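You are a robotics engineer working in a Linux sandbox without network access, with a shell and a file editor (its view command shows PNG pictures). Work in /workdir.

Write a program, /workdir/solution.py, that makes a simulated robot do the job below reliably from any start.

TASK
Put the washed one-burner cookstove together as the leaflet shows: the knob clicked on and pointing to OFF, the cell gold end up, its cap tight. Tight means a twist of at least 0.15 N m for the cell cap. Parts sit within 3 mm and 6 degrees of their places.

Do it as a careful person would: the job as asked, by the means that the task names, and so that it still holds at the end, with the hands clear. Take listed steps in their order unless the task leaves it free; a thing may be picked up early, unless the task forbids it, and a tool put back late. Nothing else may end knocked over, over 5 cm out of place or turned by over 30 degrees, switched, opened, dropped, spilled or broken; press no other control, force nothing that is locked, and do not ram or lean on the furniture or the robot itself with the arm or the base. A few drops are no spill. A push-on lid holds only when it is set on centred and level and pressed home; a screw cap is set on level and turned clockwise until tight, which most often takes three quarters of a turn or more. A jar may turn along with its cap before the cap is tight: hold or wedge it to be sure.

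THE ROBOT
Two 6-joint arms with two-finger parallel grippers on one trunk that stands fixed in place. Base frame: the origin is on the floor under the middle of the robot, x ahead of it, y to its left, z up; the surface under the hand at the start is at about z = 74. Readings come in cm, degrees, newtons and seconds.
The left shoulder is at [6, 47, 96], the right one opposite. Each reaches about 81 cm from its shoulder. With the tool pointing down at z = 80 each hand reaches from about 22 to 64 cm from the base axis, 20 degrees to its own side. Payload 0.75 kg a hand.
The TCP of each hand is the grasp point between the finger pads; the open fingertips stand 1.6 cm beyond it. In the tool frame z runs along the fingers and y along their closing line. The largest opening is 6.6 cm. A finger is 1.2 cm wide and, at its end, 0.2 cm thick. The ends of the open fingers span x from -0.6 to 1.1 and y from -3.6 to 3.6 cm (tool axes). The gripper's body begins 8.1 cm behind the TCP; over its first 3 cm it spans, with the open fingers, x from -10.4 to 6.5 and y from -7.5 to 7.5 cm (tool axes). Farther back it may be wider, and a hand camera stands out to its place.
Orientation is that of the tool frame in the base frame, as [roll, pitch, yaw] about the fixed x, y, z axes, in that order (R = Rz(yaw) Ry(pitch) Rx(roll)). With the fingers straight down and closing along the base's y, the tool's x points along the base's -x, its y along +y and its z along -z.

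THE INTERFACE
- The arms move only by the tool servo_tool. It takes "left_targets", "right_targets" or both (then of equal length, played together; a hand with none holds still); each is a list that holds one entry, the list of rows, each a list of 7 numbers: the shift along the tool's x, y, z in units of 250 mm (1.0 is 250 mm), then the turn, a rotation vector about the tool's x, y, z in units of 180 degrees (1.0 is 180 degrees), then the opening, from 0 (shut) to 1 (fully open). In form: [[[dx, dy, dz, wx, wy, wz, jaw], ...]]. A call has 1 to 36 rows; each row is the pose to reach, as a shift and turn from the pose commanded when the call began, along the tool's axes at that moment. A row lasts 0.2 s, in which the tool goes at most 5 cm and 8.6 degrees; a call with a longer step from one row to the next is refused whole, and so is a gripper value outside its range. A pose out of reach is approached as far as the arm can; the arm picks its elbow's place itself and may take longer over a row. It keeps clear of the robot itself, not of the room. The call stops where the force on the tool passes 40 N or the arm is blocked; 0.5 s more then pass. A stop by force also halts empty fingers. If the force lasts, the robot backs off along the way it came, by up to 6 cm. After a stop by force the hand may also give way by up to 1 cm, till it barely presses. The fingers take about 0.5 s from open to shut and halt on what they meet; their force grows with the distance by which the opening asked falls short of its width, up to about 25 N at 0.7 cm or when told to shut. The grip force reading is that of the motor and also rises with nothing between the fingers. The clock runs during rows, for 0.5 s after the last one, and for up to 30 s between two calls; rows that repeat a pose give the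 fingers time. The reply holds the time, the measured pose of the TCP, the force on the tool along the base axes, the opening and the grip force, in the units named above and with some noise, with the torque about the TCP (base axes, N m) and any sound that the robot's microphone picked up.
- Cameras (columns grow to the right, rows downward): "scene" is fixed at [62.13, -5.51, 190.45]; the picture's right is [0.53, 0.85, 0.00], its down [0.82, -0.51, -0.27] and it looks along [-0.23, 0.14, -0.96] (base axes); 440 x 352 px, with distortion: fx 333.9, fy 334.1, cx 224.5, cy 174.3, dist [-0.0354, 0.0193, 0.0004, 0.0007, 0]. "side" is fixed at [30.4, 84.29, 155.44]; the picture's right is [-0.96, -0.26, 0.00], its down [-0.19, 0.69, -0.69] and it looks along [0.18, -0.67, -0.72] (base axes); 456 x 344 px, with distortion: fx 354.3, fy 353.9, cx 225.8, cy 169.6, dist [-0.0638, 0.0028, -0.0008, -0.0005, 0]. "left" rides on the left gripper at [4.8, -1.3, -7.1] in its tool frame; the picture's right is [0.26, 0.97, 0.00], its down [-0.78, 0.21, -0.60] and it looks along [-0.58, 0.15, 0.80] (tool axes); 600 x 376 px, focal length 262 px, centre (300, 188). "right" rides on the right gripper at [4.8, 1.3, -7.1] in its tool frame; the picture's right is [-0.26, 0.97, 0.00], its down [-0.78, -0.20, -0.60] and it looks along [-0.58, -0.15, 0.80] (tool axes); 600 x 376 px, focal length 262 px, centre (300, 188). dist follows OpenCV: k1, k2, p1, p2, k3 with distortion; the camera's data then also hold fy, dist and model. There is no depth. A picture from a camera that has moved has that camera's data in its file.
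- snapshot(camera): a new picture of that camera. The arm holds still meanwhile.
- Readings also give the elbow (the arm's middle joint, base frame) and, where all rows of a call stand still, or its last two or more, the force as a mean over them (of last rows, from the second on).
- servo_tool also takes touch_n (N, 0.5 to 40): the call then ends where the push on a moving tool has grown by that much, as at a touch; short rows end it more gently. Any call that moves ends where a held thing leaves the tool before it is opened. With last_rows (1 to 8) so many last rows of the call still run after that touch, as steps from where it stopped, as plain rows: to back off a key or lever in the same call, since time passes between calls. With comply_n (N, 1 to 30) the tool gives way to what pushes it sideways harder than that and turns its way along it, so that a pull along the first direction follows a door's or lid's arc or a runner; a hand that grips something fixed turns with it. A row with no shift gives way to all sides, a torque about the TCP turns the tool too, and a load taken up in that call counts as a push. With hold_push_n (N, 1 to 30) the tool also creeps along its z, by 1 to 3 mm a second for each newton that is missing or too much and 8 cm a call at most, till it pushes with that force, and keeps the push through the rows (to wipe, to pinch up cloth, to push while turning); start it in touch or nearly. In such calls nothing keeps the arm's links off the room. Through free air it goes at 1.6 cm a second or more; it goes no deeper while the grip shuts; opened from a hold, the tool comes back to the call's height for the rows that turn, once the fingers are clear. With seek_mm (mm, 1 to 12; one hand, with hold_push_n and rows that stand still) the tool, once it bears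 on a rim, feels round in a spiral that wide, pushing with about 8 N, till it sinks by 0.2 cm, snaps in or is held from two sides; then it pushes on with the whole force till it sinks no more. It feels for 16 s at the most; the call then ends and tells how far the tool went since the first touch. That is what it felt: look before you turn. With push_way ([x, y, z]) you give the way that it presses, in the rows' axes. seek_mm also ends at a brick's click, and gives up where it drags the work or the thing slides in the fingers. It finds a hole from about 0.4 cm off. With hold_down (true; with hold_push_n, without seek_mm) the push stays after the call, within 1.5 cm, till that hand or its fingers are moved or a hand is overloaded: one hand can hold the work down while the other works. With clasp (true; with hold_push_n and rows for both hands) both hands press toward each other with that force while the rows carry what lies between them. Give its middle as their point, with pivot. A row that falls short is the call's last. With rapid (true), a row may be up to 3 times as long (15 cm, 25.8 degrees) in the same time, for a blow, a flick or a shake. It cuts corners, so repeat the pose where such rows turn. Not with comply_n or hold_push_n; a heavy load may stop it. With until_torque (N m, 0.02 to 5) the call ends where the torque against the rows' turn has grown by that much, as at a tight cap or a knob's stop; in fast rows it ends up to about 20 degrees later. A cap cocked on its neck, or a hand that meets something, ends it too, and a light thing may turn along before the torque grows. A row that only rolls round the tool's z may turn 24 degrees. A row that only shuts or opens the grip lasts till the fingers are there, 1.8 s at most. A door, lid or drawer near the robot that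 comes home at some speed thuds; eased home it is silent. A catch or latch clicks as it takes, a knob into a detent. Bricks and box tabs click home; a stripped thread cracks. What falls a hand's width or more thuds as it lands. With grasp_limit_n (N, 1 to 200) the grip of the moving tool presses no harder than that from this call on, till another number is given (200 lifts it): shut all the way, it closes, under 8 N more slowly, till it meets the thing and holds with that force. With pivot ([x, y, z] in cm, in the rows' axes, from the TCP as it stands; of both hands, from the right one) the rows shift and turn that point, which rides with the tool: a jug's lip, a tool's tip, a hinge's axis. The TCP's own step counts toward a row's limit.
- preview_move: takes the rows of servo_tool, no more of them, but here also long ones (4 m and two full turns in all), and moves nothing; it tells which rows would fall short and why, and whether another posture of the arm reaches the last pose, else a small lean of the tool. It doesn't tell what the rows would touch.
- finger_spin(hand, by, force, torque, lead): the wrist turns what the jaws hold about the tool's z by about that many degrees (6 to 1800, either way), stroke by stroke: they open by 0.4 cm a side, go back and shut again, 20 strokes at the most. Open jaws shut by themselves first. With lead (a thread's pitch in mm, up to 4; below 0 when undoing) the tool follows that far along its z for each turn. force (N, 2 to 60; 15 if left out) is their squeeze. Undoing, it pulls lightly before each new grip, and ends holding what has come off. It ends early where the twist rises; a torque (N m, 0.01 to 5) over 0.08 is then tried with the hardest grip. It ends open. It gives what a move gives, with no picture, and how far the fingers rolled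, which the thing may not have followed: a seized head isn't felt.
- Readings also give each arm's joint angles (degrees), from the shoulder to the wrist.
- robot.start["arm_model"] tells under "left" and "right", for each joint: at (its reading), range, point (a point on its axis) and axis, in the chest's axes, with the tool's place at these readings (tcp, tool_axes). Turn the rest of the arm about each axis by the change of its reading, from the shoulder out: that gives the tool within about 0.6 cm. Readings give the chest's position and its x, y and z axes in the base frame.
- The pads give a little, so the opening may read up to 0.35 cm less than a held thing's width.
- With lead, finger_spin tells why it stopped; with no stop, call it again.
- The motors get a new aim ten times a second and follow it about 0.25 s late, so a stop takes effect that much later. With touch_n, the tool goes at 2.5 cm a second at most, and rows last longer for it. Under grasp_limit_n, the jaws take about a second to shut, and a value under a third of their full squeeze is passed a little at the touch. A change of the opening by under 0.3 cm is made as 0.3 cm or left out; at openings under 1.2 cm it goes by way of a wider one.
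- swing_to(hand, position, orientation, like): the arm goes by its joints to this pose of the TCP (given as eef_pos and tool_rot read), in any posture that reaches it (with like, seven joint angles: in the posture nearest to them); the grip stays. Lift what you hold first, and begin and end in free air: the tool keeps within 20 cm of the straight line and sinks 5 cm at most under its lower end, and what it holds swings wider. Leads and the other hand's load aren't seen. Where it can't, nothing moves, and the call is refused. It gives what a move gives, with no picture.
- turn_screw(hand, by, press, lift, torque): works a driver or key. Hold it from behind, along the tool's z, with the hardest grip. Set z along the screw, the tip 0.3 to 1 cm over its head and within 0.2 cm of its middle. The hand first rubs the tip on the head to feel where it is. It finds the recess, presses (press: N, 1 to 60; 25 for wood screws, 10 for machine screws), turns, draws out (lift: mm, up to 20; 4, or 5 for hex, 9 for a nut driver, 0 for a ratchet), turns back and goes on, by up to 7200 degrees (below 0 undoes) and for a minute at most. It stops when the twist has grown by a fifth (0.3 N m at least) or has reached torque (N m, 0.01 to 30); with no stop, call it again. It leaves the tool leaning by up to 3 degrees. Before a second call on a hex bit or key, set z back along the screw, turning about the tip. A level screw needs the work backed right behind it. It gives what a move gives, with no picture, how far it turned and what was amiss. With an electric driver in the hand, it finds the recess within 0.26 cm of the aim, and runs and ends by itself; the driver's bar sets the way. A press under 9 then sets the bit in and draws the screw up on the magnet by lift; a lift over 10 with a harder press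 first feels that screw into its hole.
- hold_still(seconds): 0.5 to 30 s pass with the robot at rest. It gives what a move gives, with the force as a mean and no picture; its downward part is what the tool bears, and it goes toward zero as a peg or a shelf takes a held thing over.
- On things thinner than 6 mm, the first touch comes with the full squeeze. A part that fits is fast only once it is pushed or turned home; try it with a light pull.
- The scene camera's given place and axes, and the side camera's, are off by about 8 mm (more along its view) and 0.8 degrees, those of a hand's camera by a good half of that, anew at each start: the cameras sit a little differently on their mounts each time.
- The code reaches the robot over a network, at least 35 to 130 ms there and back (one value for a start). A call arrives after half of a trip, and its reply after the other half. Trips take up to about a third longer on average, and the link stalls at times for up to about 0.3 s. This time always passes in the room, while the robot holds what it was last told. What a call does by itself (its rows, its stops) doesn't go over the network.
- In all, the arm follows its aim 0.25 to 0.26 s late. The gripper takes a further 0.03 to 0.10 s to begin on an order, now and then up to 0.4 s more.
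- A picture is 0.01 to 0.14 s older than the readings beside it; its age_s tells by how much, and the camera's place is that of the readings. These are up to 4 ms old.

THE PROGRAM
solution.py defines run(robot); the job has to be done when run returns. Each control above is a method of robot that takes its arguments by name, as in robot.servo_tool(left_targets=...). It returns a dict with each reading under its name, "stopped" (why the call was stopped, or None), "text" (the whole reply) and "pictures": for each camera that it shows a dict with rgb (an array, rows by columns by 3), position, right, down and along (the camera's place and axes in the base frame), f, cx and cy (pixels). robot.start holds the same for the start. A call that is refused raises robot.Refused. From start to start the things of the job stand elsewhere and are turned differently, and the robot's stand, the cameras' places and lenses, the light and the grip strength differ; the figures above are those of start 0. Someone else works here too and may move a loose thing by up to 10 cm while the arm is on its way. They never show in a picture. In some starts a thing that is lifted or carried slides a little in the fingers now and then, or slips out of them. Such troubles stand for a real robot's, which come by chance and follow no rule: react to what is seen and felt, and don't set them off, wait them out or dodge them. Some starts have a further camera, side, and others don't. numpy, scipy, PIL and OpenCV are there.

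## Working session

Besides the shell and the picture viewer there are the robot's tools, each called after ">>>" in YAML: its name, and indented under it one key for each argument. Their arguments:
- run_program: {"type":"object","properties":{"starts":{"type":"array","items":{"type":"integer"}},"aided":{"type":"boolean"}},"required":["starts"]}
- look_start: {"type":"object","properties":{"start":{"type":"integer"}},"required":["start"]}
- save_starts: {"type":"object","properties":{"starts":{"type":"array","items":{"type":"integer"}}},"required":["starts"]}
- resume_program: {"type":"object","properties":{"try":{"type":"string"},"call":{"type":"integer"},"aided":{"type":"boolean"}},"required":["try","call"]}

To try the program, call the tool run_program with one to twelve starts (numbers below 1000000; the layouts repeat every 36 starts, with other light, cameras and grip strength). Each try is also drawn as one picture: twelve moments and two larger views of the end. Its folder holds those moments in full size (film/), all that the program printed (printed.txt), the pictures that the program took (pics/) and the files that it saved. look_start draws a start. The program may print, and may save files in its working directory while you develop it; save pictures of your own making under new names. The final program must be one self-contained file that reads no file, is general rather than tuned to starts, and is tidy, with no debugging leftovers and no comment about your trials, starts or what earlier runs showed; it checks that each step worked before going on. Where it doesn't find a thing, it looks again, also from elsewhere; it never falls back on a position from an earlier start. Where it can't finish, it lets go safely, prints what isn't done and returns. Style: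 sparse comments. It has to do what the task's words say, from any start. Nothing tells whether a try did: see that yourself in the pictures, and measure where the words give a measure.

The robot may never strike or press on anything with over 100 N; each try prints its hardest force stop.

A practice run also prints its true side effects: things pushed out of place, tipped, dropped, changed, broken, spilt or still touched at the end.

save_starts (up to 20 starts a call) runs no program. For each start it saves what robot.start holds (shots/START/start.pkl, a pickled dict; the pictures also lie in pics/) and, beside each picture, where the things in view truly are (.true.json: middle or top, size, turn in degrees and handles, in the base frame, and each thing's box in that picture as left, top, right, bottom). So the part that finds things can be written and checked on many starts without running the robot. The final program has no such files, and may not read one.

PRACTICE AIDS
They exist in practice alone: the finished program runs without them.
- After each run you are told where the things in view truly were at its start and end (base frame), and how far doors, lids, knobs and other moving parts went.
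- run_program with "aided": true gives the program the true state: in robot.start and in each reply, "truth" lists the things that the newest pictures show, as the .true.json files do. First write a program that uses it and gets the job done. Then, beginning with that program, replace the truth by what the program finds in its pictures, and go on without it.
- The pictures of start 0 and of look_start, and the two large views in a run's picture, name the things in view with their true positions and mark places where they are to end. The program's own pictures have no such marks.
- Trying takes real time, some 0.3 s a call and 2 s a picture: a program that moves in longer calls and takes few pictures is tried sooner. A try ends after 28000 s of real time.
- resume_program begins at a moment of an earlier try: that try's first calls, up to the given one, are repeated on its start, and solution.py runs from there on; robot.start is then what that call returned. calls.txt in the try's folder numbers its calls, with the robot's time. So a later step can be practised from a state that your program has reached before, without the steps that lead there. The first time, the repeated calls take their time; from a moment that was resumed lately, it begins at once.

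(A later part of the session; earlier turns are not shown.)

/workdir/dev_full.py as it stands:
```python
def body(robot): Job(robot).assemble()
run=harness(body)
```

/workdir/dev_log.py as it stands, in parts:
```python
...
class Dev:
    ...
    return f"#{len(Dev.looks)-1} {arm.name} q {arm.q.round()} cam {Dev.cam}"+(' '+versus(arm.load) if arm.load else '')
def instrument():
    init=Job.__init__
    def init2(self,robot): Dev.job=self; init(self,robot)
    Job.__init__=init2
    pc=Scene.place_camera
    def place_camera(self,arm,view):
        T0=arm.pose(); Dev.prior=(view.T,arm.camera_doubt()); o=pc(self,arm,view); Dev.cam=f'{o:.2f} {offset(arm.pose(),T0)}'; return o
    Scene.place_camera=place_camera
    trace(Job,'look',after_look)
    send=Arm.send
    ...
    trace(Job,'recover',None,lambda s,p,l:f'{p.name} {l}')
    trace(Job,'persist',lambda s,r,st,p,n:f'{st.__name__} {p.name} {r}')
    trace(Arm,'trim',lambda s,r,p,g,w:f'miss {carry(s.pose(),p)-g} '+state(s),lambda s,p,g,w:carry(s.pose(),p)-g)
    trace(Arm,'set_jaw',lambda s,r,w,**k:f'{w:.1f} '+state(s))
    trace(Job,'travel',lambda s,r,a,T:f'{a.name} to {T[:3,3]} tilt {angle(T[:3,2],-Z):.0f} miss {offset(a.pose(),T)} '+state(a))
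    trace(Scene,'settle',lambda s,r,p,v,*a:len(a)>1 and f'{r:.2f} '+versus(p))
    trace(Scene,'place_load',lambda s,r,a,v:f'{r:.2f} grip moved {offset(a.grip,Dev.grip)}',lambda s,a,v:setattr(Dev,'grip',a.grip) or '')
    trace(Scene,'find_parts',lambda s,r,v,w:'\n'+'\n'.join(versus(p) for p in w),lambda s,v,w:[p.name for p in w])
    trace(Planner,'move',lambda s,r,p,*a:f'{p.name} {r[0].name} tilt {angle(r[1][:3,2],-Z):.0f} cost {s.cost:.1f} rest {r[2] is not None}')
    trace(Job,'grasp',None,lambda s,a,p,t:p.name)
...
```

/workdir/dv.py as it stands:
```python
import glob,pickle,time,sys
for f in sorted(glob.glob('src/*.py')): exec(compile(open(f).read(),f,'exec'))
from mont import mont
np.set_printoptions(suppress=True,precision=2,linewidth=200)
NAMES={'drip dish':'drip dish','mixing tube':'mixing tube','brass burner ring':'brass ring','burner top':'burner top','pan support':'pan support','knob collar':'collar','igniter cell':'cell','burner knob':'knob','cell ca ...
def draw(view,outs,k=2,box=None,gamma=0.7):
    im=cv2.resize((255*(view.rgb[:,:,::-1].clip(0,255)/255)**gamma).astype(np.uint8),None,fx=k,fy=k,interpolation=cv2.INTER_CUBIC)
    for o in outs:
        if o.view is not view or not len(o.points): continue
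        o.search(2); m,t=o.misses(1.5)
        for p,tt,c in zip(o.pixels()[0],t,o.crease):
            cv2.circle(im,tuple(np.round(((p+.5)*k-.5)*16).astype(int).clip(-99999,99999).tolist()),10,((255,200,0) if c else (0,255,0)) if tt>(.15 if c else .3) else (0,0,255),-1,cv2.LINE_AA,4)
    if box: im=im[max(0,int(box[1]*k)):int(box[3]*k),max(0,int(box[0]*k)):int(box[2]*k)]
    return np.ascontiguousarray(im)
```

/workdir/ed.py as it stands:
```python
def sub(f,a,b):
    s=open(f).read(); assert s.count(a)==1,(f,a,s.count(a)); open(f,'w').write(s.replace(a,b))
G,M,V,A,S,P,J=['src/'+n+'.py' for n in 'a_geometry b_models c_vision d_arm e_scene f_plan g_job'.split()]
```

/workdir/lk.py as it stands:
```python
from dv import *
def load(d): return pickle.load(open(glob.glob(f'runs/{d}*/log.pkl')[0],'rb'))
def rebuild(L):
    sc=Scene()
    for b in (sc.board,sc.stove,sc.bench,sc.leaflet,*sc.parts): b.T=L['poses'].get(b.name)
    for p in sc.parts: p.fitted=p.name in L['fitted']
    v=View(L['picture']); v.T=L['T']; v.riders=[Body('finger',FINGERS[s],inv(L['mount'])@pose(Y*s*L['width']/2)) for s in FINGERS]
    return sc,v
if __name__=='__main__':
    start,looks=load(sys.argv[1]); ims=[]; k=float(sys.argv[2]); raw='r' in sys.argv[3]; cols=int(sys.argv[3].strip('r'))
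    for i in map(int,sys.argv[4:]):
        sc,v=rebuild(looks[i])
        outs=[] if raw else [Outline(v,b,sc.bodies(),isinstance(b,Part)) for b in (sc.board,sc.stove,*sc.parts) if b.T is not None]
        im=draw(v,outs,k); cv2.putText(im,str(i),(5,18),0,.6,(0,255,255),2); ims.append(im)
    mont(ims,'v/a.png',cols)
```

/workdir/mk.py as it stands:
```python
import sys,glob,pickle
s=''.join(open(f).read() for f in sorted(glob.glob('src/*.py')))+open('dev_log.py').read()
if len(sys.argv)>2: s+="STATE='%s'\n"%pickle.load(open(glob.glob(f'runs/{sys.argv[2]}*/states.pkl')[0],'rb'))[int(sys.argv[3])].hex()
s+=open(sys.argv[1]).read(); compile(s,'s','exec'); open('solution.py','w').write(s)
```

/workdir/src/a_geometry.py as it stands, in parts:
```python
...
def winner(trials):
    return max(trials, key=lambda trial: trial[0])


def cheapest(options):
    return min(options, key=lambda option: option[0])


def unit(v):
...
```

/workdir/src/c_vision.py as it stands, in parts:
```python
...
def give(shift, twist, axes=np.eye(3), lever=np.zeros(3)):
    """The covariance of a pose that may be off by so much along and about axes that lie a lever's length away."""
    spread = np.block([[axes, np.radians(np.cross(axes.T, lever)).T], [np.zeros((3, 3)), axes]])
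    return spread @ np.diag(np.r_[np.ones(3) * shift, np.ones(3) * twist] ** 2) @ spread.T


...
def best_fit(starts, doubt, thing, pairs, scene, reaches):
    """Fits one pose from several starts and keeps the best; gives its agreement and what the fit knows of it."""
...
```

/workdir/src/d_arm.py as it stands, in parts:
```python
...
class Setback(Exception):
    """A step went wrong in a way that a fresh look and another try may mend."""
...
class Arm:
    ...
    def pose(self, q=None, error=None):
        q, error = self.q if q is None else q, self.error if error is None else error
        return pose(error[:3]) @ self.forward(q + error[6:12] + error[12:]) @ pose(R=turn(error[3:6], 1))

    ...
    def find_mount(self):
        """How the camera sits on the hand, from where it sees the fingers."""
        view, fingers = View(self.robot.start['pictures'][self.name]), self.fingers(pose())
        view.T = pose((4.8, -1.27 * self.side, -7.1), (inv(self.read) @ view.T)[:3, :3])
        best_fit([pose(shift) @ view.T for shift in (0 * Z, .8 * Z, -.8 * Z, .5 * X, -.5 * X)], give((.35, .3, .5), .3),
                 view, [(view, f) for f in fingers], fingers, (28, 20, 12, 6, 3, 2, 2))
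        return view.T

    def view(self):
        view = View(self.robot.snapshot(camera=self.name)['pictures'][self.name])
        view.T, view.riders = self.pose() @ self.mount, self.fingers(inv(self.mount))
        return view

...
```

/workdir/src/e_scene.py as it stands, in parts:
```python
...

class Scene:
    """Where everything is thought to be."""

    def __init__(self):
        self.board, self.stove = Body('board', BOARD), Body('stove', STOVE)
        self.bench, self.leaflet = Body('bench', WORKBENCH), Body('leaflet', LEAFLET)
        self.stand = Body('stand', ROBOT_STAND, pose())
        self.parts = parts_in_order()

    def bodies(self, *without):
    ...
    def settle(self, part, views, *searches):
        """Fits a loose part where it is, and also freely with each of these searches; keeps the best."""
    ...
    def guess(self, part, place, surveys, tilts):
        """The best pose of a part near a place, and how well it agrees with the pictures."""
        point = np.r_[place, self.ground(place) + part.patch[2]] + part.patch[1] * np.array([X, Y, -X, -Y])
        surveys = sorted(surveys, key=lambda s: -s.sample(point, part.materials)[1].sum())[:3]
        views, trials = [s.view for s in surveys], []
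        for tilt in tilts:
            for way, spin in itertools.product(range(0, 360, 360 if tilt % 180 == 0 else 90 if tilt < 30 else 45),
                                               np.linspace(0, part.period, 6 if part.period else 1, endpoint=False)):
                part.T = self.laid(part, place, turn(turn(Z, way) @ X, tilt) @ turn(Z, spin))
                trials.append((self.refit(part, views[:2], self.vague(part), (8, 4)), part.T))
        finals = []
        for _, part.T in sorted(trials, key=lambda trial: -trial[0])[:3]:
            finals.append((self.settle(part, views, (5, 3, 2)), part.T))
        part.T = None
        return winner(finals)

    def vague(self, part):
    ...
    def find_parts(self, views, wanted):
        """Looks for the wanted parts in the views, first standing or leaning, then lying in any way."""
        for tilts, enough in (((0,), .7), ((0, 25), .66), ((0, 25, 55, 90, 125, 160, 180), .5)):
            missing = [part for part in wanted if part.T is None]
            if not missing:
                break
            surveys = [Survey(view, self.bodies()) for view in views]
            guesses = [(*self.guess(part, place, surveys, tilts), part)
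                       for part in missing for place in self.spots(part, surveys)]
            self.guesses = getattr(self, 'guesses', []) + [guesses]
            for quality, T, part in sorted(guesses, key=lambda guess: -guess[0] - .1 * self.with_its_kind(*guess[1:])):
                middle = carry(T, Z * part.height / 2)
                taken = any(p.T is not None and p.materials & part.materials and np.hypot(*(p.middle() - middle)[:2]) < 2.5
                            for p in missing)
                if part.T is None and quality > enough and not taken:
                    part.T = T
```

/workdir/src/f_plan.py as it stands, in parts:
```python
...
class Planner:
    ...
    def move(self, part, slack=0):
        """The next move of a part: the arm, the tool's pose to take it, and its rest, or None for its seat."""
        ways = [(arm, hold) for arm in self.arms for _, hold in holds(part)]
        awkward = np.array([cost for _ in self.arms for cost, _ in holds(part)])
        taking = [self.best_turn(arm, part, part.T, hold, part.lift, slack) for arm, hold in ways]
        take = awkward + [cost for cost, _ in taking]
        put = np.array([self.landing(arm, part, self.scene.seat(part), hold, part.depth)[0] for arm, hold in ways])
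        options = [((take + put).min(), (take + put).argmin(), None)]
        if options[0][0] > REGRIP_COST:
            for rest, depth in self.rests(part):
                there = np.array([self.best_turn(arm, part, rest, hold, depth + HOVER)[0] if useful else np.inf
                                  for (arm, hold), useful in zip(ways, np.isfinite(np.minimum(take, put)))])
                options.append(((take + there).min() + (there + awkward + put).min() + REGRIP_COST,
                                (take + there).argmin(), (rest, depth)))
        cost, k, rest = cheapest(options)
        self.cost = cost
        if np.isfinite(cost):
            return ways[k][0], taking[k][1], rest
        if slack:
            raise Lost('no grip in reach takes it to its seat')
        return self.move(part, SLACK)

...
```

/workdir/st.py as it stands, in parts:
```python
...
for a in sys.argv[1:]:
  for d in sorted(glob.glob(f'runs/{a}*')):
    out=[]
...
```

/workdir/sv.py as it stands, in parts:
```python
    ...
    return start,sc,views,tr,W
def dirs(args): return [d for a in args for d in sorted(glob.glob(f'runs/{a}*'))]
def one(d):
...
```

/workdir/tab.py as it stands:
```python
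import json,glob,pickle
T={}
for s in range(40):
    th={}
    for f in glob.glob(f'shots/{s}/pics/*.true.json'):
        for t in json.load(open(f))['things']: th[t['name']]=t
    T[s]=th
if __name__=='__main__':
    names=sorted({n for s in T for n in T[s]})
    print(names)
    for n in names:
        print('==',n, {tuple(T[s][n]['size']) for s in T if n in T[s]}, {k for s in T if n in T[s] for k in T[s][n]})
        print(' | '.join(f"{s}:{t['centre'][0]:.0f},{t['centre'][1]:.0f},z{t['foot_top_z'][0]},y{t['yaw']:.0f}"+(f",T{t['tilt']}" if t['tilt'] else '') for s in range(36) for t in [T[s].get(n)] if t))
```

```bash
cd /workdir && python3 - <<'E'
from ed import *
sub(A,"""        best_fit([pose(shift) @ view.T for shift in (0 * Z, .8 * Z, -.8 * Z, .5 * X, -.5 * X)], give((.35, .3, .5), .3),
                 view, [(view, f) for f in fingers], fingers, (28, 20, 12, 6, 3, 2, 2))
""","""        starts = [pose(np.multiply(way, (.7, .6, .9))) @ view.T for way in itertools.product((-1, 0, 1), repeat=3)]
        best_fit(starts, give((.45, .4, .6), .3), view, [(view, f) for f in fingers], fingers, (28, 20, 12, 6, 3, 2, 2))
""")
sub(S,"""        finals = []
        for _, part.T in sorted(trials, key=lambda trial: -trial[0])[:3]:
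            finals.append((self.settle(part, views, (5, 3, 2)), part.T))
        part.T = None
        return winner(finals)
""","""        finals = []
        for _, part.T in sorted(trials, key=credit, reverse=True)[:3]:
            finals.append((self.settle(part, views, (5, 3, 2)), part.T))
        part.T = None
        return max(finals, key=credit)
""")
sub(S,"""class Scene:
""","""def credit(trial):
    \"\"\"A part that may as well be standing is not taken to be overturned.\"\"\"
    quality, T = trial
    return quality + .06 * T[2, 2]


class Scene:
""")
E
OMP_NUM_THREADS=1 python3 sv.py 030 029
```

```text
030_start109 dish 90/49 tube 88/33 ring 82/26  top 87/57 port 89/21 llar 90/ 0 knob 85/36 cell 79/25 cap 71/73 13s
030_start110 dish 95/ 0 tube 89/30 ring 83/22  top 75/66 port 92/27 llar 89/ 0 knob 94/38 cell 72/25 cap 69/69 19s
030_start111 dish 89/50 tube 71/29 ring 82/21  top 71/65WRONG port 90/30 llar 90/ 0 knob 94/36 cell 89/22 cap 71/73 15s
030_start115 dish 84/47 tube 88/31 ring 79/ 0  top 69/60 port 89/14 llar 79/ 0 knob 73/37 cell 77/25 cap 62/58 24s
030_start116 dish 90/39 tube 81/32 ring 86/ 0  top 77/65 port 91/38 llar 89/ 0 knob 73/37 cell 85/23 cap 76/62 15s
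030_start118 dish 94/ 0 tube 79/34 ring 82/ 0  top 72/63 port 93/21 llar 89/ 0 knob 87/38 cell 80/29 cap 80/72 16s
030_start120 dish 93/60 tube 82/35 ring 83/ 0  top 83/58 port 93/ 0 llar 88/ 0 knob 84/35 cell 79/26 cap 70/55 9s
030_start123 dish 83/45 tube 84/29 ring 82/19  top 79/50 port 90/31 llar 78/ 0 knob 83/34 cell 74/25 cap 64/71 22s
030_start125 dish 92/49 tube 90/31 ring 81/ 0  top 85/68 port 91/22 llar 88/ 0 knob 92/38 cell 79/25 cap 73/73 12s
030_start130 dish 91/57 tube 86/27 ring 77/ 0  top 78/62 port 80/48 llar 83/ 0 knob 89/41 cell 76/23 cap 72/68 15s
030_start131 dish 85/26 tube 73/28 ring 81/ 0  top 76/53 port 89/33 llar 86/ 0 knob 71/39 cell 69/24 cap 71/46 17s
030_start133 dish 82/45 tube 85/28 ring 78/ 0  top 77/66 port 82/22 llar 86/ 0 knob 78/33 cell 62/25 cap 72/64 15s
029_start11  dish 85/41 tube 84/30 ring 71/23  top 94/50 port 88/26 llar 89/ 0 knob 72/43 cell 69/29 cap 75/57 21s
029_start18  dish 91/43 tube 86/30 ring 78/ 0  top 81/69 port 90/16 llar 89/ 0 knob 92/35 cell 78/43 cap 68/72 21s
029_start19  dish 86/46 tube 87/30 ring 85/ 0  top 79/51 port 88/ 0 llar 86/ 0 knob 82/38 cell 68/26 cap 74/64 11s
029_start24  dish 87/39 tube 87/31 ring 82/18  top 87/50 port 85/32 llar 88/ 0 knob 65/41 cell 82/23 cap 70/71 48s
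029_start26  dish 93/47 tube 89/30 ring 84/ 0  top 86/48 port 90/36 llar 89/ 0 knob 78/42 cell 73/22 cap 75/74 14s
029_start28  dish 91/42 tube 76/33 ring 81/ 0  top 78/58 port 89/27 llar 86/ 0 knob 86/38 cell 82/33 cap 65/64 19s
029_start33  dish 94/46 tube 86/33 ring 84/ 0  top 77/58 port 90/23 llar 91/ 0 knob 77/38 cell 76/29 cap 77/54 14s
029_start4   dish 81/35 tube 86/27 ring 76/ 0  top 87/64 port 86/29 llar 81/ 0 knob 74/39 cell 67/24 cap 67/67 15s
```

```bash
cd /workdir && cat lz.py; grep -E "look #|grasp cap|move cap" runs/030_start120/log.txt | sed -E 's/ +/ /g' | cut -c1-60 | tail -22
```

```text
from lk import *
start,looks=load(sys.argv[1]); ims=[]; raw='r' in sys.argv[2]; cols=int(sys.argv[2].strip('r'))
for a in sys.argv[3:]:
    i,name=a.split(':'); sc,v=rebuild(looks[int(i)]); p=[p for p in sc.parts if name in p.name][0]
    c=v.project(p.middle()); r=v.f*(max(p.radius,p.height/2)*1.35+.3)/carry(inv(v.T),p.middle())[2]
    outs=[] if raw else [Outline(v,b,sc.bodies(),isinstance(b,Part)) for b in (sc.board,sc.stove,*sc.parts) if b.T is not None]
    im=draw(v,outs,round(250/r),list(np.r_[c-r,c+r]),.6); cv2.putText(im,a,(5,18),0,.6,(0,255,255),2); ims.append(im)
mont(ims,'v/a.png',cols)
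 259 397.1 look #56 left q [-43. 29. 80. -0. 70. 48.] cam 0.
 270 413.0 look #57 left q [-43. 28. 82. -1. 69. 49.] cam 0.
 274 421.2 look #58 right q [ 19. 12. 124. -1. 40. 5.] cam 0
 279 428.6 look #59 right q [ 19. 13. 124. -1. 39. 5.] cam 0
 282 435.1 look #60 right q [53. 53. 36. -0. 87. 8.] cam 0.8
 284 437.4 look #61 right q [53. 53. 37. -0. 86. 8.] cam 0.8
 296 455.6 look #62 right q [53. 52. 41. -0. 83. 8.] cam 0.8
 296 455.6 move cap right tilt 6 cost 0.1 rest False
 296 455.6 > grasp cap
 299 460.8 look #63 right q [19. 38. 82. -1. 55. 8.] cam 0.8
 310 474.9 look #64 right q [19. 39. 82. -1. 53. 8.] cam 0.8
 313 481.4 look #65 right q [53. 52. 41. -1. 82. 8.] cam 0.8
 315 483.7 look #66 right q [53. 53. 42. -1. 80. 8.] cam 0.8
 322 494.2 look #67 right q [53. 50. 44. -1. 81. 8.] cam 0.8
 322 494.2 > grasp cap
 326 505.3 look #68 left q [ -53. 55. 34. -1. 90. -166.] cam
 362 545.8 > grasp cap
 366 558.8 look #69 left q [ -53. 55. 35. -1. 89. -166.] cam
 399 595.7 > grasp cap
 403 608.8 look #70 left q [ -53. 55. 37. -1. 88. -166.] cam
 421 630.4 > grasp cap
 424 636.2 look #71 left q [ -53. 54. 37. -1. 88. -167.] cam
```

```bash
cd /workdir && python3 lz.py 030_start120 4 63:cap 64:cap 67:cap 71:cap && cp v/a.png v/b.png && python3 lz.py 030_start120 4r 63:cap 64:cap 67:cap 71:cap && python3 -c "
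import cv2,numpy as np
cv2.imwrite('v/a.png',cv2.resize(np.vstack([cv2.imread('v/b.png'),cv2.imread('v/a.png')]),None,fx=.75,fy=.75,interpolation=cv2.INTER_AREA))"
```

```text
(no output)
```

View /workdir/v/a.png

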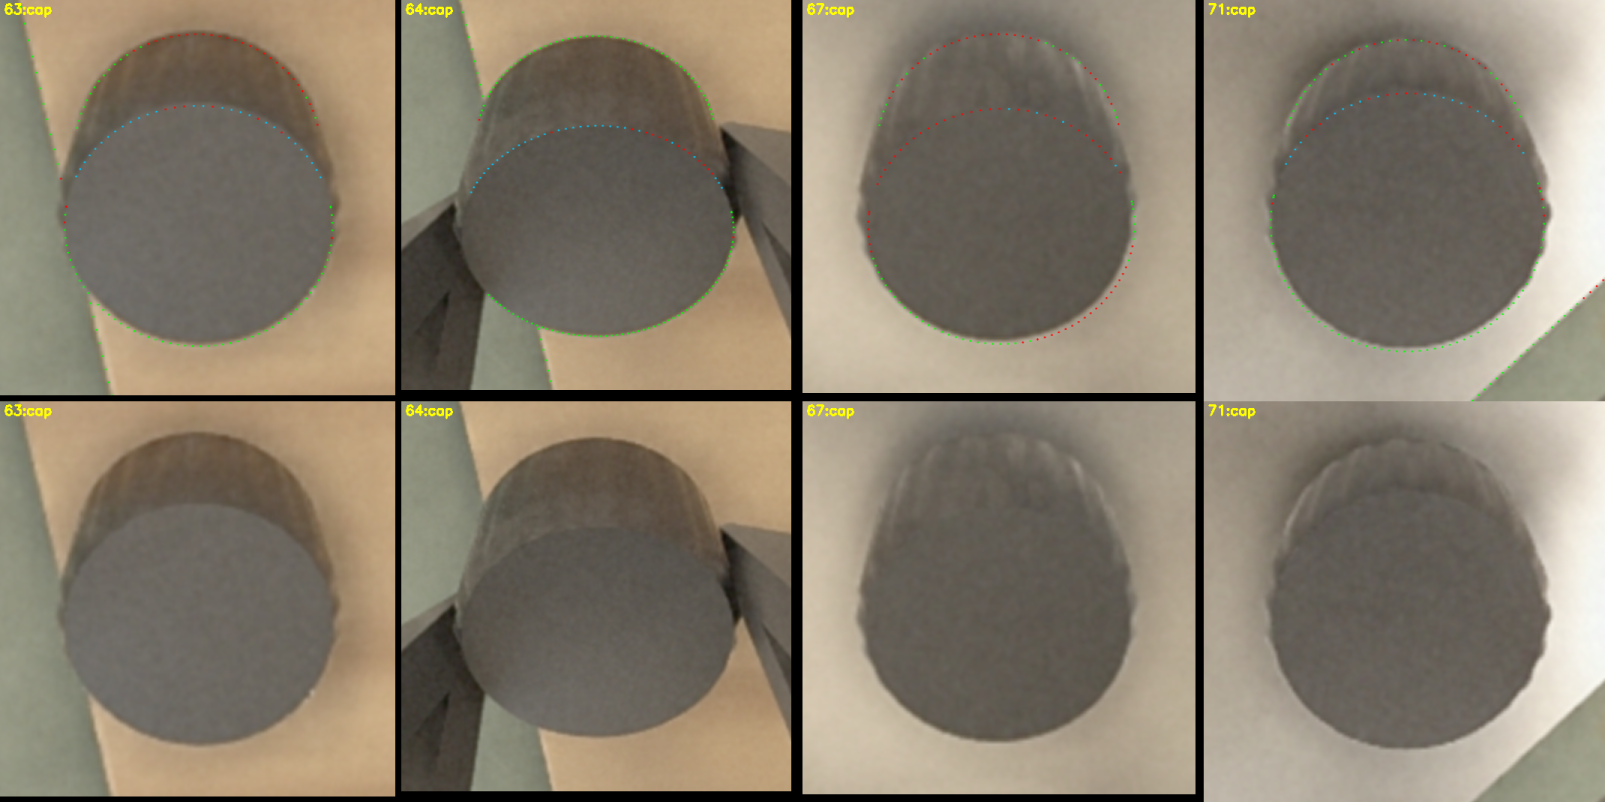

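```bash
cd /workdir && python3 - <<'E'
from ed import *
sub(S,"            self.guesses = getattr(self, 'guesses', []) + [guesses]\n","")
sub(P,"        self.cost = cost\n","")
sub('dev_log.py',"cost {s.cost:.1f}","cost {Dev.cost:.1f}")
sub('dev_log.py',"def instrument():\n","def cheapest(options):\n    r=min(options,key=lambda o:o[0]); Dev.cost=r[0]; return r\ndef instrument():\n")
sub('sv.py',"def dirs(args)","""_g=Scene.guess
def guess(s,part,*a):
    r=_g(s,part,*a); s.__dict__.setdefault('guesses',[[]])[0].append((*r,part)); return r
Scene.guess=guess
def dirs(args)""")
E
python3 mk.py dev_full.py && echo ok
```

```text
ok
```

>>> run_program:
  starts: [111,123,29,30,31,32,34,35,99]
  aided: true

```text
start 111: the program ran to its end; ended at 681 s after 433 calls; force stops 0; side effects: none; picture: runs/032_start111/film.png
truly, at the start (base frame, cm): drip dish middle [58.2, -28.9, 76.0], turned 137.0 degrees; mixing tube middle [28.7, 23.1, 78.1], turned -107.0 degrees; brass burner ring middle [42.5, 38.7, 76.2], turned 153.0 degrees; burner top middle [27.3, 37.6, 75.1], turned 24.0 degrees; pan support middle [50.5, 24.0, 78.7], turned -90.0 degrees; knob collar middle [38.5, -22.0, 76.3], turned -90.0 degrees; igniter cell middle [48.5, -44.3, 76.5], turned 179.0 degrees; burner knob middle [36.7, -33.3, 76.6], turned 41.0 degrees; cell cap middle [40.2, -44.3, 75.9], turned 96.0 degrees; one-burner stove body middle [46.2, -3.2, 79.9], turned -90.0 degrees; burner parts board middle [45.0, -2.0, 75.7], turned -90.0 degrees
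truly, at the end (base frame, cm): drip dish middle [50.4, -2.0, 83.0], turned 161.0 degrees; mixing tube middle [50.3, -2.0, 82.9], turned -60.0 degrees; brass burner ring middle [50.4, -2.0, 86.1], turned -166.0 degrees; burner top middle [50.4, -2.0, 87.2], turned 124.0 degrees; pan support middle [50.4, -1.9, 85.7], turned 180.0 degrees; knob collar middle [36.3, 4.6, 82.6], turned -49.0 degrees; igniter cell middle [36.3, -9.4, 81.9], turned -128.0 degrees; burner knob middle [36.3, 4.5, 84.5], turned -90.0 degrees; cell cap middle [36.3, -9.5, 83.6], turned 160.0 degrees
The stove is put together.

start 123: the program ran to its end; ended at 666 s after 430 calls; force stops 0; side effects: none; picture: runs/032_start123/film.png
truly, at the start (base frame, cm): drip dish middle [63.0, -26.6, 76.0], turned -140.0 degrees; mixing tube middle [47.1, 45.6, 76.9], turned -9.0 degrees; brass burner ring middle [32.6, 38.5, 75.8], turned 12.0 degrees; burner top middle [32.3, 10.9, 75.1], turned 10.0 degrees; pan support middle [55.5, 29.0, 78.7], turned -90.0 degrees; knob collar middle [43.5, -17.0, 76.3], turned -90.0 degrees; igniter cell middle [32.2, -28.1, 76.5], turned -28.0 degrees; burner knob middle [42.9, -23.6, 76.6], turned 44.0 degrees; cell cap middle [48.0, -37.4, 76.4], turned 119.0 degrees; one-burner stove body middle [51.2, 1.8, 79.9], turned -90.0 degrees; burner parts board middle [50.0, 3.0, 75.7], turned -90.0 degrees
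truly, at the end (base frame, cm): drip dish middle [55.2, 3.1, 83.0], turned -136.0 degrees; mixing tube middle [55.2, 3.0, 82.9], turned -103.0 degrees; brass burner ring middle [55.2, 3.0, 86.1], turned 121.0 degrees; burner top middle [55.2, 3.0, 87.2], turned -109.0 degrees; pan support middle [55.1, 2.9, 85.7], turned -90.0 degrees; knob collar middle [41.3, 9.6, 82.6], turned -120.0 degrees; igniter cell middle [41.3, -4.5, 81.9], turned -18.0 degrees; burner knob middle [41.2, 9.5, 84.5], turned -89.0 degrees; cell cap middle [41.2, -4.5, 83.6], turned 146.0 degrees
The stove is put together.

start 29: the program ran to its end; ended at 682 s after 442 calls; force stops 0; side effects: none; picture: runs/032_start29/film.png
truly, at the start (base frame, cm): drip dish middle [57.0, -21.5, 76.0], turned -90.0 degrees; mixing tube middle [33.8, 20.8, 78.1], turned -122.0 degrees; brass burner ring middle [40.5, 47.3, 75.0], turned -144.0 degrees; burner top middle [36.5, 33.0, 76.1], turned 6.0 degrees; pan support middle [55.5, 29.0, 78.7], turned -90.0 degrees; knob collar middle [43.5, -17.0, 76.3], turned -90.0 degrees; igniter cell middle [34.1, -12.8, 77.7], turned 147.0 degrees; burner knob middle [45.2, -40.6, 75.4], turned 170.0 degrees; cell cap middle [36.4, -32.4, 76.4], turned -124.0 degrees; one-burner stove body middle [51.2, 1.8, 79.9], turned -90.0 degrees; burner parts board middle [50.0, 3.0, 75.7], turned -90.0 degrees
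truly, at the end (base frame, cm): drip dish middle [55.3, 3.1, 83.0], turned -112.0 degrees; mixing tube middle [55.3, 3.0, 82.9], turned -82.0 degrees; brass burner ring middle [55.2, 3.0, 86.1], turned -108.0 degrees; burner top middle [55.2, 2.9, 87.2], turned 110.0 degrees; pan support middle [55.2, 2.9, 85.7], turned -90.0 degrees; knob collar middle [41.3, 9.6, 82.6], turned -125.0 degrees; igniter cell middle [41.2, -4.5, 81.9], turned 152.0 degrees; burner knob middle [41.2, 9.5, 84.5], turned -91.0 degrees; cell cap middle [41.2, -4.5, 83.6], turned -112.0 degrees
The stove is put together.

start 30: the program ran to its end; ended at 749 s after 488 calls; force stops 0; side effects: none; picture: runs/032_start30/film.png
truly, at the start (base frame, cm): drip dish middle [58.5, -27.8, 76.0], turned -160.0 degrees; mixing tube middle [37.9, 42.7, 78.1], turned 88.0 degrees; brass burner ring middle [29.9, 33.3, 76.2], turned 52.0 degrees; burner top middle [47.9, 42.6, 76.1], turned -106.0 degrees; pan support middle [50.5, 29.0, 78.7], turned -90.0 degrees; knob collar middle [38.5, -17.0, 76.3], turned -90.0 degrees; igniter cell middle [32.4, -15.6, 77.7], turned 3.0 degrees; burner knob middle [30.8, -26.2, 76.6], turned -149.0 degrees; cell cap middle [41.1, -36.8, 76.4], turned -64.0 degrees; one-burner stove body middle [46.2, 1.8, 79.9], turned -90.0 degrees; burner parts board middle [45.0, 3.0, 75.7], turned -90.0 degrees
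truly, at the end (base frame, cm): drip dish middle [50.2, 3.1, 83.0], turned -157.0 degrees; mixing tube middle [50.3, 3.0, 82.9], turned 89.0 degrees; brass burner ring middle [50.3, 3.0, 86.1], turned -1.0 degrees; burner top middle [50.3, 3.0, 87.2], turned -117.0 degrees; pan support middle [50.3, 2.9, 85.7], turned -90.0 degrees; knob collar middle [36.3, 9.5, 82.6], turned -42.0 degrees; igniter cell middle [36.4, -4.5, 81.9], turned 7.0 degrees; burner knob middle [36.3, 9.5, 84.5], turned -88.0 degrees; cell cap middle [36.3, -4.5, 83.6], turned -64.0 degrees
brass ring: it is not where it was seen
The stove is put together.

start 31: the program ran to its end; ended at 719 s after 457 calls; force stops 0; side effects: none; picture: runs/032_start31/film.png
truly, at the start (base frame, cm): drip dish middle [57.0, -21.5, 76.0], turned -90.0 degrees; mixing tube middle [35.0, 23.7, 78.1], turned -1.0 degrees; brass burner ring middle [47.0, 45.5, 75.7], turned -15.0 degrees; burner top middle [35.1, 34.3, 76.1], turned -20.0 degrees; pan support middle [55.5, 29.0, 78.7], turned -90.0 degrees; knob collar middle [43.5, -17.0, 76.3], turned -90.0 degrees; igniter cell middle [41.4, -29.5, 77.7], turned 5.0 degrees; burner knob middle [50.0, -35.1, 76.6], turned 152.0 degrees; cell cap middle [42.6, -39.5, 75.8], turned 111.0 degrees; one-burner stove body middle [51.2, 1.7, 79.9], turned -90.0 degrees; burner parts board middle [50.0, 3.0, 75.7], turned -90.0 degrees
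truly, at the end (base frame, cm): drip dish middle [55.3, 2.9, 83.0], turned -98.0 degrees; mixing tube middle [55.3, 3.0, 82.9], turned -57.0 degrees; brass burner ring middle [55.4, 3.0, 86.1], turned -130.0 degrees; burner top middle [55.4, 3.0, 87.2], turned -144.0 degrees; pan support middle [55.2, 3.0, 85.7], turned -90.0 degrees; knob collar middle [41.3, 9.6, 82.6], turned -107.0 degrees; igniter cell middle [41.2, -4.5, 81.9], turned 33.0 degrees; burner knob middle [41.3, 9.6, 84.5], turned -88.0 degrees; cell cap middle [41.3, -4.4, 83.6], turned 120.0 degrees
The stove is put together.

start 32: the program ran to its end; ended at 711 s after 455 calls; force stops 0; side effects: none; picture: runs/032_start32/film.png
truly, at the start (base frame, cm): drip dish middle [63.4, -26.5, 76.0], turned -179.0 degrees; mixing tube middle [40.7, 21.6, 78.1], turned -96.0 degrees; brass burner ring middle [34.4, 42.3, 75.0], turned -39.0 degrees; burner top middle [38.7, 28.5, 76.1], turned 174.0 degrees; pan support middle [55.5, 24.0, 78.7], turned -90.0 degrees; knob collar middle [43.5, -22.0, 76.3], turned -90.0 degrees; igniter cell middle [52.3, -45.2, 76.5], turned -98.0 degrees; burner knob middle [34.4, -46.0, 75.4], turned -172.0 degrees; cell cap middle [48.4, -33.0, 76.4], turned 9.0 degrees; one-burner stove body middle [51.2, -3.2, 79.9], turned -90.0 degrees; burner parts board middle [50.0, -2.0, 75.7], turned -90.0 degrees
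truly, at the end (base frame, cm): drip dish middle [55.4, -2.0, 83.0], turned -134.0 degrees; mixing tube middle [55.3, -2.0, 82.9], turned 159.0 degrees; brass burner ring middle [55.3, -2.0, 86.1], turned 176.0 degrees; burner top middle [55.3, -1.9, 87.2], turned 44.0 degrees; pan support middle [55.3, -1.9, 85.7], turned -90.0 degrees; knob collar middle [41.3, 4.5, 82.6], turned -73.0 degrees; igniter cell middle [41.4, -9.5, 81.9], turned -48.0 degrees; burner knob middle [41.3, 4.4, 84.5], turned -89.0 degrees; cell cap middle [41.3, -9.6, 83.6], turned 29.0 degrees
drip dish: it is not where it was seen
The stove is put together.

start 34: the program ran to its end; ended at 655 s after 407 calls; force stops 0; side effects: none; picture: runs/032_start34/film.png
truly, at the start (base frame, cm): drip dish middle [59.7, -36.5, 76.0], turned -176.0 degrees; mixing tube middle [38.2, 27.6, 78.1], turned -49.0 degrees; brass burner ring middle [43.2, 41.4, 75.2], turned -176.0 degrees; burner top middle [32.3, 10.2, 75.1], turned 36.0 degrees; pan support middle [55.5, 24.0, 78.7], turned -90.0 degrees; knob collar middle [43.5, -22.0, 76.3], turned -90.0 degrees; igniter cell middle [47.4, -29.8, 77.7], turned -149.0 degrees; burner knob middle [40.3, -36.1, 76.6], turned 64.0 degrees; cell cap middle [34.8, -23.0, 76.4], turned -169.0 degrees; one-burner stove body middle [51.2, -3.3, 79.9], turned -90.0 degrees; burner parts board middle [50.0, -2.0, 75.7], turned -90.0 degrees
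truly, at the end (base frame, cm): drip dish middle [55.2, -2.0, 83.0], turned -112.0 degrees; mixing tube middle [55.3, -2.0, 82.9], turned -169.0 degrees; brass burner ring middle [55.3, -2.0, 86.1], turned 29.0 degrees; burner top middle [55.3, -2.0, 87.2], turned -1.0 degrees; pan support middle [55.4, -1.9, 85.7], turned -90.0 degrees; knob collar middle [41.3, 4.5, 82.6], turned -58.0 degrees; igniter cell middle [41.3, -9.5, 81.9], turned -132.0 degrees; burner knob middle [41.3, 4.5, 84.5], turned -88.0 degrees; cell cap middle [41.3, -9.5, 83.6], turned 174.0 degrees
The stove is put together.

start 35: the program ran to its end; ended at 637 s after 421 calls; force stops 0; side effects: none; picture: runs/032_start35/film.png
truly, at the start (base frame, cm): drip dish middle [57.1, -23.9, 76.0], turned -167.0 degrees; mixing tube middle [34.0, 22.5, 78.1], turned -90.0 degrees; brass burner ring middle [30.1, 32.7, 76.2], turned -122.0 degrees; burner top middle [36.6, 47.4, 74.9], turned 22.0 degrees; pan support middle [50.5, 29.0, 78.7], turned -90.0 degrees; knob collar middle [38.5, -17.0, 76.3], turned -90.0 degrees; igniter cell middle [29.4, -32.3, 77.7], turned 139.0 degrees; burner knob middle [31.8, -20.1, 76.6], turned 52.0 degrees; cell cap middle [33.8, -40.9, 75.2], turned -51.0 degrees; one-burner stove body middle [46.2, 1.8, 79.9], turned -90.0 degrees; burner parts board middle [45.0, 3.0, 75.7], turned -90.0 degrees
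truly, at the end (base frame, cm): drip dish middle [50.3, 3.0, 83.0], turned -132.0 degrees; mixing tube middle [50.2, 3.0, 82.9], turned -96.0 degrees; brass burner ring middle [50.2, 2.9, 86.1], turned 94.0 degrees; burner top middle [50.3, 2.9, 87.2], turned -71.0 degrees; pan support middle [50.1, 3.0, 85.7], turned -90.0 degrees; knob collar middle [36.2, 9.5, 82.6], turned -46.0 degrees; igniter cell middle [36.2, -4.5, 81.9], turned 163.0 degrees; burner knob middle [36.2, 9.5, 84.5], turned -89.0 degrees; cell cap middle [36.2, -4.5, 83.6], turned -39.0 degrees
The stove is put together.

start 99: the program ran to its end; ended at 726 s after 448 calls; force stops 0; side effects: none; picture: runs/032_start99/film.png
truly, at the start (base frame, cm): drip dish middle [55.7, -22.8, 76.0], turned -171.0 degrees; mixing tube middle [34.0, 22.5, 78.1], turned -90.0 degrees; brass burner ring middle [36.1, 35.9, 76.2], turned 39.0 degrees; burner top middle [28.8, 46.4, 74.9], turned 53.0 degrees; pan support middle [50.5, 29.0, 78.7], turned -90.0 degrees; knob collar middle [38.5, -17.0, 76.3], turned -90.0 degrees; igniter cell middle [28.7, -1.1, 77.7], turned 96.0 degrees; burner knob middle [30.0, -22.6, 76.6], turned 4.0 degrees; cell cap middle [46.0, -37.9, 76.4], turned 162.0 degrees; one-burner stove body middle [46.2, 1.8, 79.9], turned -90.0 degrees; burner parts board middle [45.0, 3.0, 75.7], turned -90.0 degrees
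truly, at the end (base frame, cm): drip dish middle [50.3, 3.1, 83.0], turned -176.0 degrees; mixing tube middle [50.2, 3.0, 82.9], turned -106.0 degrees; brass burner ring middle [50.3, 3.0, 86.1], turned -60.0 degrees; burner top middle [50.3, 2.9, 87.2], turned -16.0 degrees; pan support middle [50.3, 2.9, 85.7], turned -90.0 degrees; knob collar middle [36.3, 9.6, 82.6], turned -97.0 degrees; igniter cell middle [36.3, -4.4, 81.9], turned 100.0 degrees; burner knob middle [36.3, 9.5, 84.5], turned -87.0 degrees; cell cap middle [36.3, -4.5, 83.6], turned 164.0 degrees
burner top: stopped in row 6 (left hand): the held thing left the tool; the commanded pose is now the measured one
The stove is put together.
```

```bash
cd /workdir && cat > ds.py <<'E'
from lk import *
import re
for d in [d for a in sys.argv[1:] for d in sorted(glob.glob(f'runs/{a}*'))]:
    start,looks=pickle.load(open(d+'/log.pkl','rb')); last={}; held=set(); out=[]
    t=start.get('truth'); 
    for e in (t['things'] if isinstance(t,dict) else t or []):
        if e['name'] in NAMES: last[NAMES[e['name']]]=dict(e,call=0)
    for i,L in enumerate(looks):
        if L['load']: held.add(L['load'])
        for n,e in L['truth'].items():
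            if n in last and n not in held and np.linalg.norm(np.subtract(e['centre'],last[n]['centre']))>.8:
                out.append(f"{n} #{i} calls {last[n]['call']}-{e['call']} {np.subtract(e['centre'],last[n]['centre']).round(1)} T{e['tilt']}")
            last[n]=e
    txt=open(d+'/log.txt').read()
    out+= [f'SLIP@{m}' for m in re.findall(r'(?m)^ *(\d+) .*Setback.*left the tool',txt)]
    k=re.findall(r'check_seat.*knob.*yaw (\S+) \| true.* y(\S+) err',txt)
    print(d[5:],k[-1:] ,'; '.join(out))
E
python3 ds.py 025 029 030 032 | sed -E 's/ +/ /g'; python3 -c "
from tab import T
print({n:sorted({round(T[s][n]['tilt']) for s in range(36) if n in T[s]}) for n in T[0]})"
```

```text
025_start13 [('-0.4', '-90.0')] 
025_start14 [('0.6', '-90.0')] drip dish #14 calls 49-52 [-6.8 4.7 0. ] T0; SLIP@263
025_start20 [('0.3', '-90.0')] 
025_start21 [('-0.7', '-90.0')] brass ring #24 calls 99-103 [ 8.1 -0.3 0. ] T0
025_start6 [] 
025_start9 [('-0.7', '-91.0')] SLIP@165; SLIP@182
029_start11 [('-2.0', '-92.0')] 
029_start18 [('2.1', '-88.0')] 
029_start19 [('-2.2', '-92.0')] 
029_start24 [('1.9', '-88.0')] 
029_start26 [('1.8', '-88.0')] 
029_start28 [('0.2', '-90.0')] 
029_start33 [('-1.4', '-91.0')] drip dish #14 calls 49-52 [-3.1 -4.8 0. ] T0
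029_start4 [('-1.8', '-92.0')] 
030_start109 [('3.1', '-87.0')] SLIP@58; SLIP@111
030_start110 [('2.2', '-88.0')] SLIP@114
030_start111 [] mixing tube #21 calls 83-100 [ -5.7 -66. -76. ] T68; SLIP@93
030_start115 [('0.0', '-90.0')] cell #58 calls 265-269 [-6.6 -0.2 0. ] T0
030_start116 [('1.2', '-89.0')] 
030_start118 [('-1.6', '-92.0')] cell #53 calls 255-259 [8.3 0.4 0. ] T0
030_start120 [('1.6', '-88.0')] 
030_start123 [('2.0', '-88.0')] 
030_start125 [('0.2', '-90.0')] SLIP@60
030_start130 [('0.3', '-90.0')] 
030_start131 [('2.1', '-88.0')] 
030_start133 [('2.0', '-88.0')] 
032_start111 [('-0.4', '-90.0')] 
032_start123 [('0.7', '-89.0')] 
032_start29 [('-0.9', '-91.0')] 
032_start30 [('1.8', '-88.0')] brass ring #25 calls 108-111 [ 6.8 -5.4 0. ] T0
032_start31 [('2.1', '-88.0')] 
032_start32 [('0.3', '-90.0')] drip dish #14 calls 49-52 [-4.7 -6.3 0. ] T0
032_start34 [('1.7', '-88.0')] 
032_start35 [('0.5', '-89.0')] 
032_start99 [('2.4', '-87.0')] SLIP@146
{'drip dish': [0], 'mixing tube': [0], 'brass burner ring': [0, 7, 19, 21, 22, 24, 26, 27, 30], 'burner top': [0, 11, 12, 49], 'pan support': [0], 'knob collar': [0], 'igniter cell': [0, 90], 'burner knob': [0, 23, 24, 26, 27, 28, 29, 33], 'cell cap': [0, 19, 20, 22, 23, 24], 'one-burner stove body': [0], 'burner parts board': [0]}
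```

```bash
cd /workdir && python3 -c "
from tab import T
for s in range(36):
    x={n[-8:]:T[s][n]['tilt'] for n in T[s] if T[s][n]['tilt']>3}
    if x: print(s,x,end='; ')"; echo; for d in 025_start14 025_start9 030_start109 030_start110 030_start125 032_start99; do echo $d; grep -B3 -A2 "Setback.*left the tool" runs/$d/log.txt | sed -E 's/ +/ /g' | cut -c1-210 | grep -v "Setback"; done
```

```text
2 {'rner top': 12, 'cell cap': 24}; 3 {'rner top': 11, 'cell cap': 24}; 5 {'rner top': 49, 'cell cap': 19}; 6 {'rner top': 12, 'ner knob': 28}; 8 {'ner knob': 29}; 9 {'ner ring': 24, 'ner knob': 24, 'cell cap': 22}; 10 {'ner ring': 22, 'rner top': 12}; 11 {'ner ring': 24, 'ner knob': 23, 'cell cap': 20}; 13 {'ner knob': 27, 'cell cap': 24}; 14 {'rner top': 12, 'ter cell': 90, 'ner knob': 24}; 15 {'ner ring': 26, 'rner top': 11}; 16 {'ner ring': 30}; 17 {'rner top': 12}; 18 {'ter cell': 90, 'cell cap': 22}; 20 {'cell cap': 23}; 21 {'ter cell': 90, 'ner knob': 26}; 23 {'rner top': 12}; 24 {'ner ring': 19, 'ner knob': 33}; 28 {'rner top': 11, 'ter cell': 90, 'cell cap': 20}; 31 {'ner ring': 21, 'cell cap': 22}; 33 {'ner ring': 27, 'ner knob': 29, 'cell cap': 22}; 34 {'ner ring': 7, 'rner top': 12}; 
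025_start14
 262 430.0 place_load 0.66 grip moved [-0.06 0.01 -0.08 -0.1 0.29 -0.13]
 262 430.0 look #55 right q [ -13. 29. 116. 35. 65. -129.] cam 0.74 [-0.04 0.06 -0.07 0.06 0.09 0.06] cell seat [ 1.11 -33.92 -0.99] tilt [89.5 5.8] | true [37.2, -40.9, 78.4] T90 y-176.0 err [ 0.04 -0.15 0.02]
 263 433.2 ** servo_tool {'stopped': 'stopped in row 7 (right hand): the held thing left the tool; the commanded pose is now the measured one', 'heard': 'thud', 'stopped in row 7 (right hand)': 'the held thing 
 263 433.2 > recover cell False
 265 435.4 set_jaw 1.5 lag [0.01 0.01 0. ] F [-3. 0. -0.] w 1.49
025_start9
 164 270.2 place_load 0.76 grip moved [-0.05 -0.03 -0.04 -0. -0.34 -0.04]
 164 270.2 look #35 left q [-15. 22. 107. 0. 41. 10.] cam 0.89 [-0.02 -0. -0.02 0.03 0.04 -0.06] pan support seat [-2.95 25.73 -5.84] tilt [0.1 0.9] yaw -23.7 | true [52.2, 33.7, 79.8] T1 y-114.0 err [-0. 0.03 
 165 273.9 ** servo_tool {'stopped': 'stopped in row 8 (left hand): the held thing left the tool; the commanded pose is now the measured one', 'stopped in row 8 (left hand)': 'the held thing left the tool; the 
 165 273.9 > recover pan support False
 167 275.4 > search pan support
--
 181 299.1 place_load 0.77 grip moved [ 0.8 0.02 1.65 -0.07 -0.04 0.56]
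 181 299.1 look #39 left q [ -9. 20. 109. -6. 41. 31.] cam 0.89 [-0.03 -0.01 -0.01 -0.01 0.07 -0.11] pan support seat [-3.66 28.73 -6.93] tilt [-0. -0.1] yaw -35.1 | true [51.4, 36.7, 78.7] T0 y-125.0 err [ 0.0
 182 302.2 ** servo_tool {'stopped': 'stopped in row 5 (left hand): the held thing left the tool; the commanded pose is now the measured one', 'stopped in row 5 (left hand)': 'the held thing left the tool; the 
 182 302.2 > recover pan support False
 183 303.6 set_jaw 1.5 lag [-0.01 -0.01 0. ] F [-2. 0. -0.] w 1.52
030_start109
 57 88.1 place_load 0.69 grip moved [-0.52 0. -0.49 -1.9 -0.58 1.59]
 57 88.1 look #15 right q [ -8. 46. 78. 36. 58. -15.] cam 0.81 [-0.03 0.04 -0.02 0.03 0.08 0.04] drip dish seat [ 5.54 -35.27 -4.55] tilt [1.8 0.5] | true [60.8, -37.2, 78.3] T4 y-114.0 err [-0.1 -0.08 0.21]
 58 90.8 ** servo_tool ['stopped in row 6 (right hand): the held thing left the tool; the commanded pose is now the'] [([59.52, -40.27, 87.62], [-0.8, -0.1, 0.0], 0.0, 26.0)]
 58 90.8 > recover drip dish False
 60 93.0 set_jaw 1.5 lag [0.02 0.05 0.06] F [-3. 0. -0.] w 1.50
--
 110 168.4 place_load 0.66 grip moved [ 0. 0.01 -0.03 -0.02 -0.22 0.02]
 110 168.4 look #25 left q [ -46. 33. 92. 30. 76. -129.] cam 0.40 [-0.03 0.05 -0.02 0.12 0.1 0.02] mixing tube seat [-14.33 27.09 -1.92] tilt [0.3 0.2] | true [40.9, 25.1, 80.9] T0 y-16.0 err [-0.09 -0.04 0.08]
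 111 171.0 ** servo_tool ['stopped in row 4 (left hand): the held thing left the tool; the commanded pose is now the '] [([40.94, 25.01, 91.35], [-0.7, 1.6, -1.1], 0.0, 26.2)]
 111 171.0 > recover mixing tube False
 112 172.4 set_jaw 1.5 lag [0. 0. 0.] F [-0. 1. -0.] w 1.50
030_start110
 113 177.6 place_load 0.81 grip moved [ 0.02 0.02 -0.09 0.01 -0.06 -0.01]
 113 177.6 look #26 left q [ -18. 26. 114. 32. 48. -119.] cam 0.52 [-0.02 0.04 0.01 0.19 0.08 -0.07] brass ring seat [-11.58 40.11 -8.51] tilt [0.1 0.4] | true [43.6, 43.1, 77.5] T0 y-155.0 err [-0.07 -0.02 0.1
 114 181.2 ** servo_tool ['heard: thud', 'stopped in row 9 (left hand): the held thing left the tool; the commanded pose is now the '] [([45.5, 40.5, 92.85], [1.2, -1.4, 0.1], 0.0, 20.0)]
 114 181.2 > recover brass ring False
 115 182.6 set_jaw 1.5 lag [ 0.03 -0.04 -0.02] F [-2. 1. -1.] w 1.50
030_start125
 59 87.7 place_load 0.17 grip moved [ 0. -0.04 0.04 0.3 0.06 0.03]
 59 87.7 look #15 right q [ -1. 48. 74. 39. 60. -11.] cam 0.82 [ 0.05 0.03 0.07 0.03 -0.13 0.06] drip dish seat [ 5.37 -27.74 -4.77] tilt [-0.6 0. ] | true [60.3, -29.7, 76.7] T7 y91.0 err [ 0.21 -0.05 1.59]
 60 89.2 ** servo_tool ['stopped in row 1 (right hand): the held thing left the tool; the commanded pose is now the'] [([59.57, -37.06, 79.74], [-3.9, 1.3, -0.1], 0.0, 24.0)]
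 60 89.2 > recover drip dish False
 62 91.3 set_jaw 1.5 lag [-0.02 0.01 -0.01] F [ 3. 0. -0.] w 1.51
032_start99
 145 232.7 place_load 0.83 grip moved [0.02 0. 0.03 0.07 0.14 0.02]
 145 232.7 look #31 left q [ -8. 16. 134. 7. 47. 17.] cam 0.65 [ 0.04 0.05 0.09 0.16 -0.03 0.04] burner top seat [-21.28 43.6 -10.49] tilt [ 0.4 -0.2] | true [28.9, 46.5, 76.7] T0 y53.0 err [0.03 0.02 0.09]
 146 236.3 ** servo_tool ['stopped in row 6 (left hand): the held thing left the tool; the commanded pose is now the '] [([29.97, 45.48, 89.86], [0.4, 1.4, -0.4], 0.0, 26.0)]
 146 236.3 > recover burner top False
 147 237.8 set_jaw 1.5 lag [0. 0. 0.] F [0. 1. 0.] w 1.48
```

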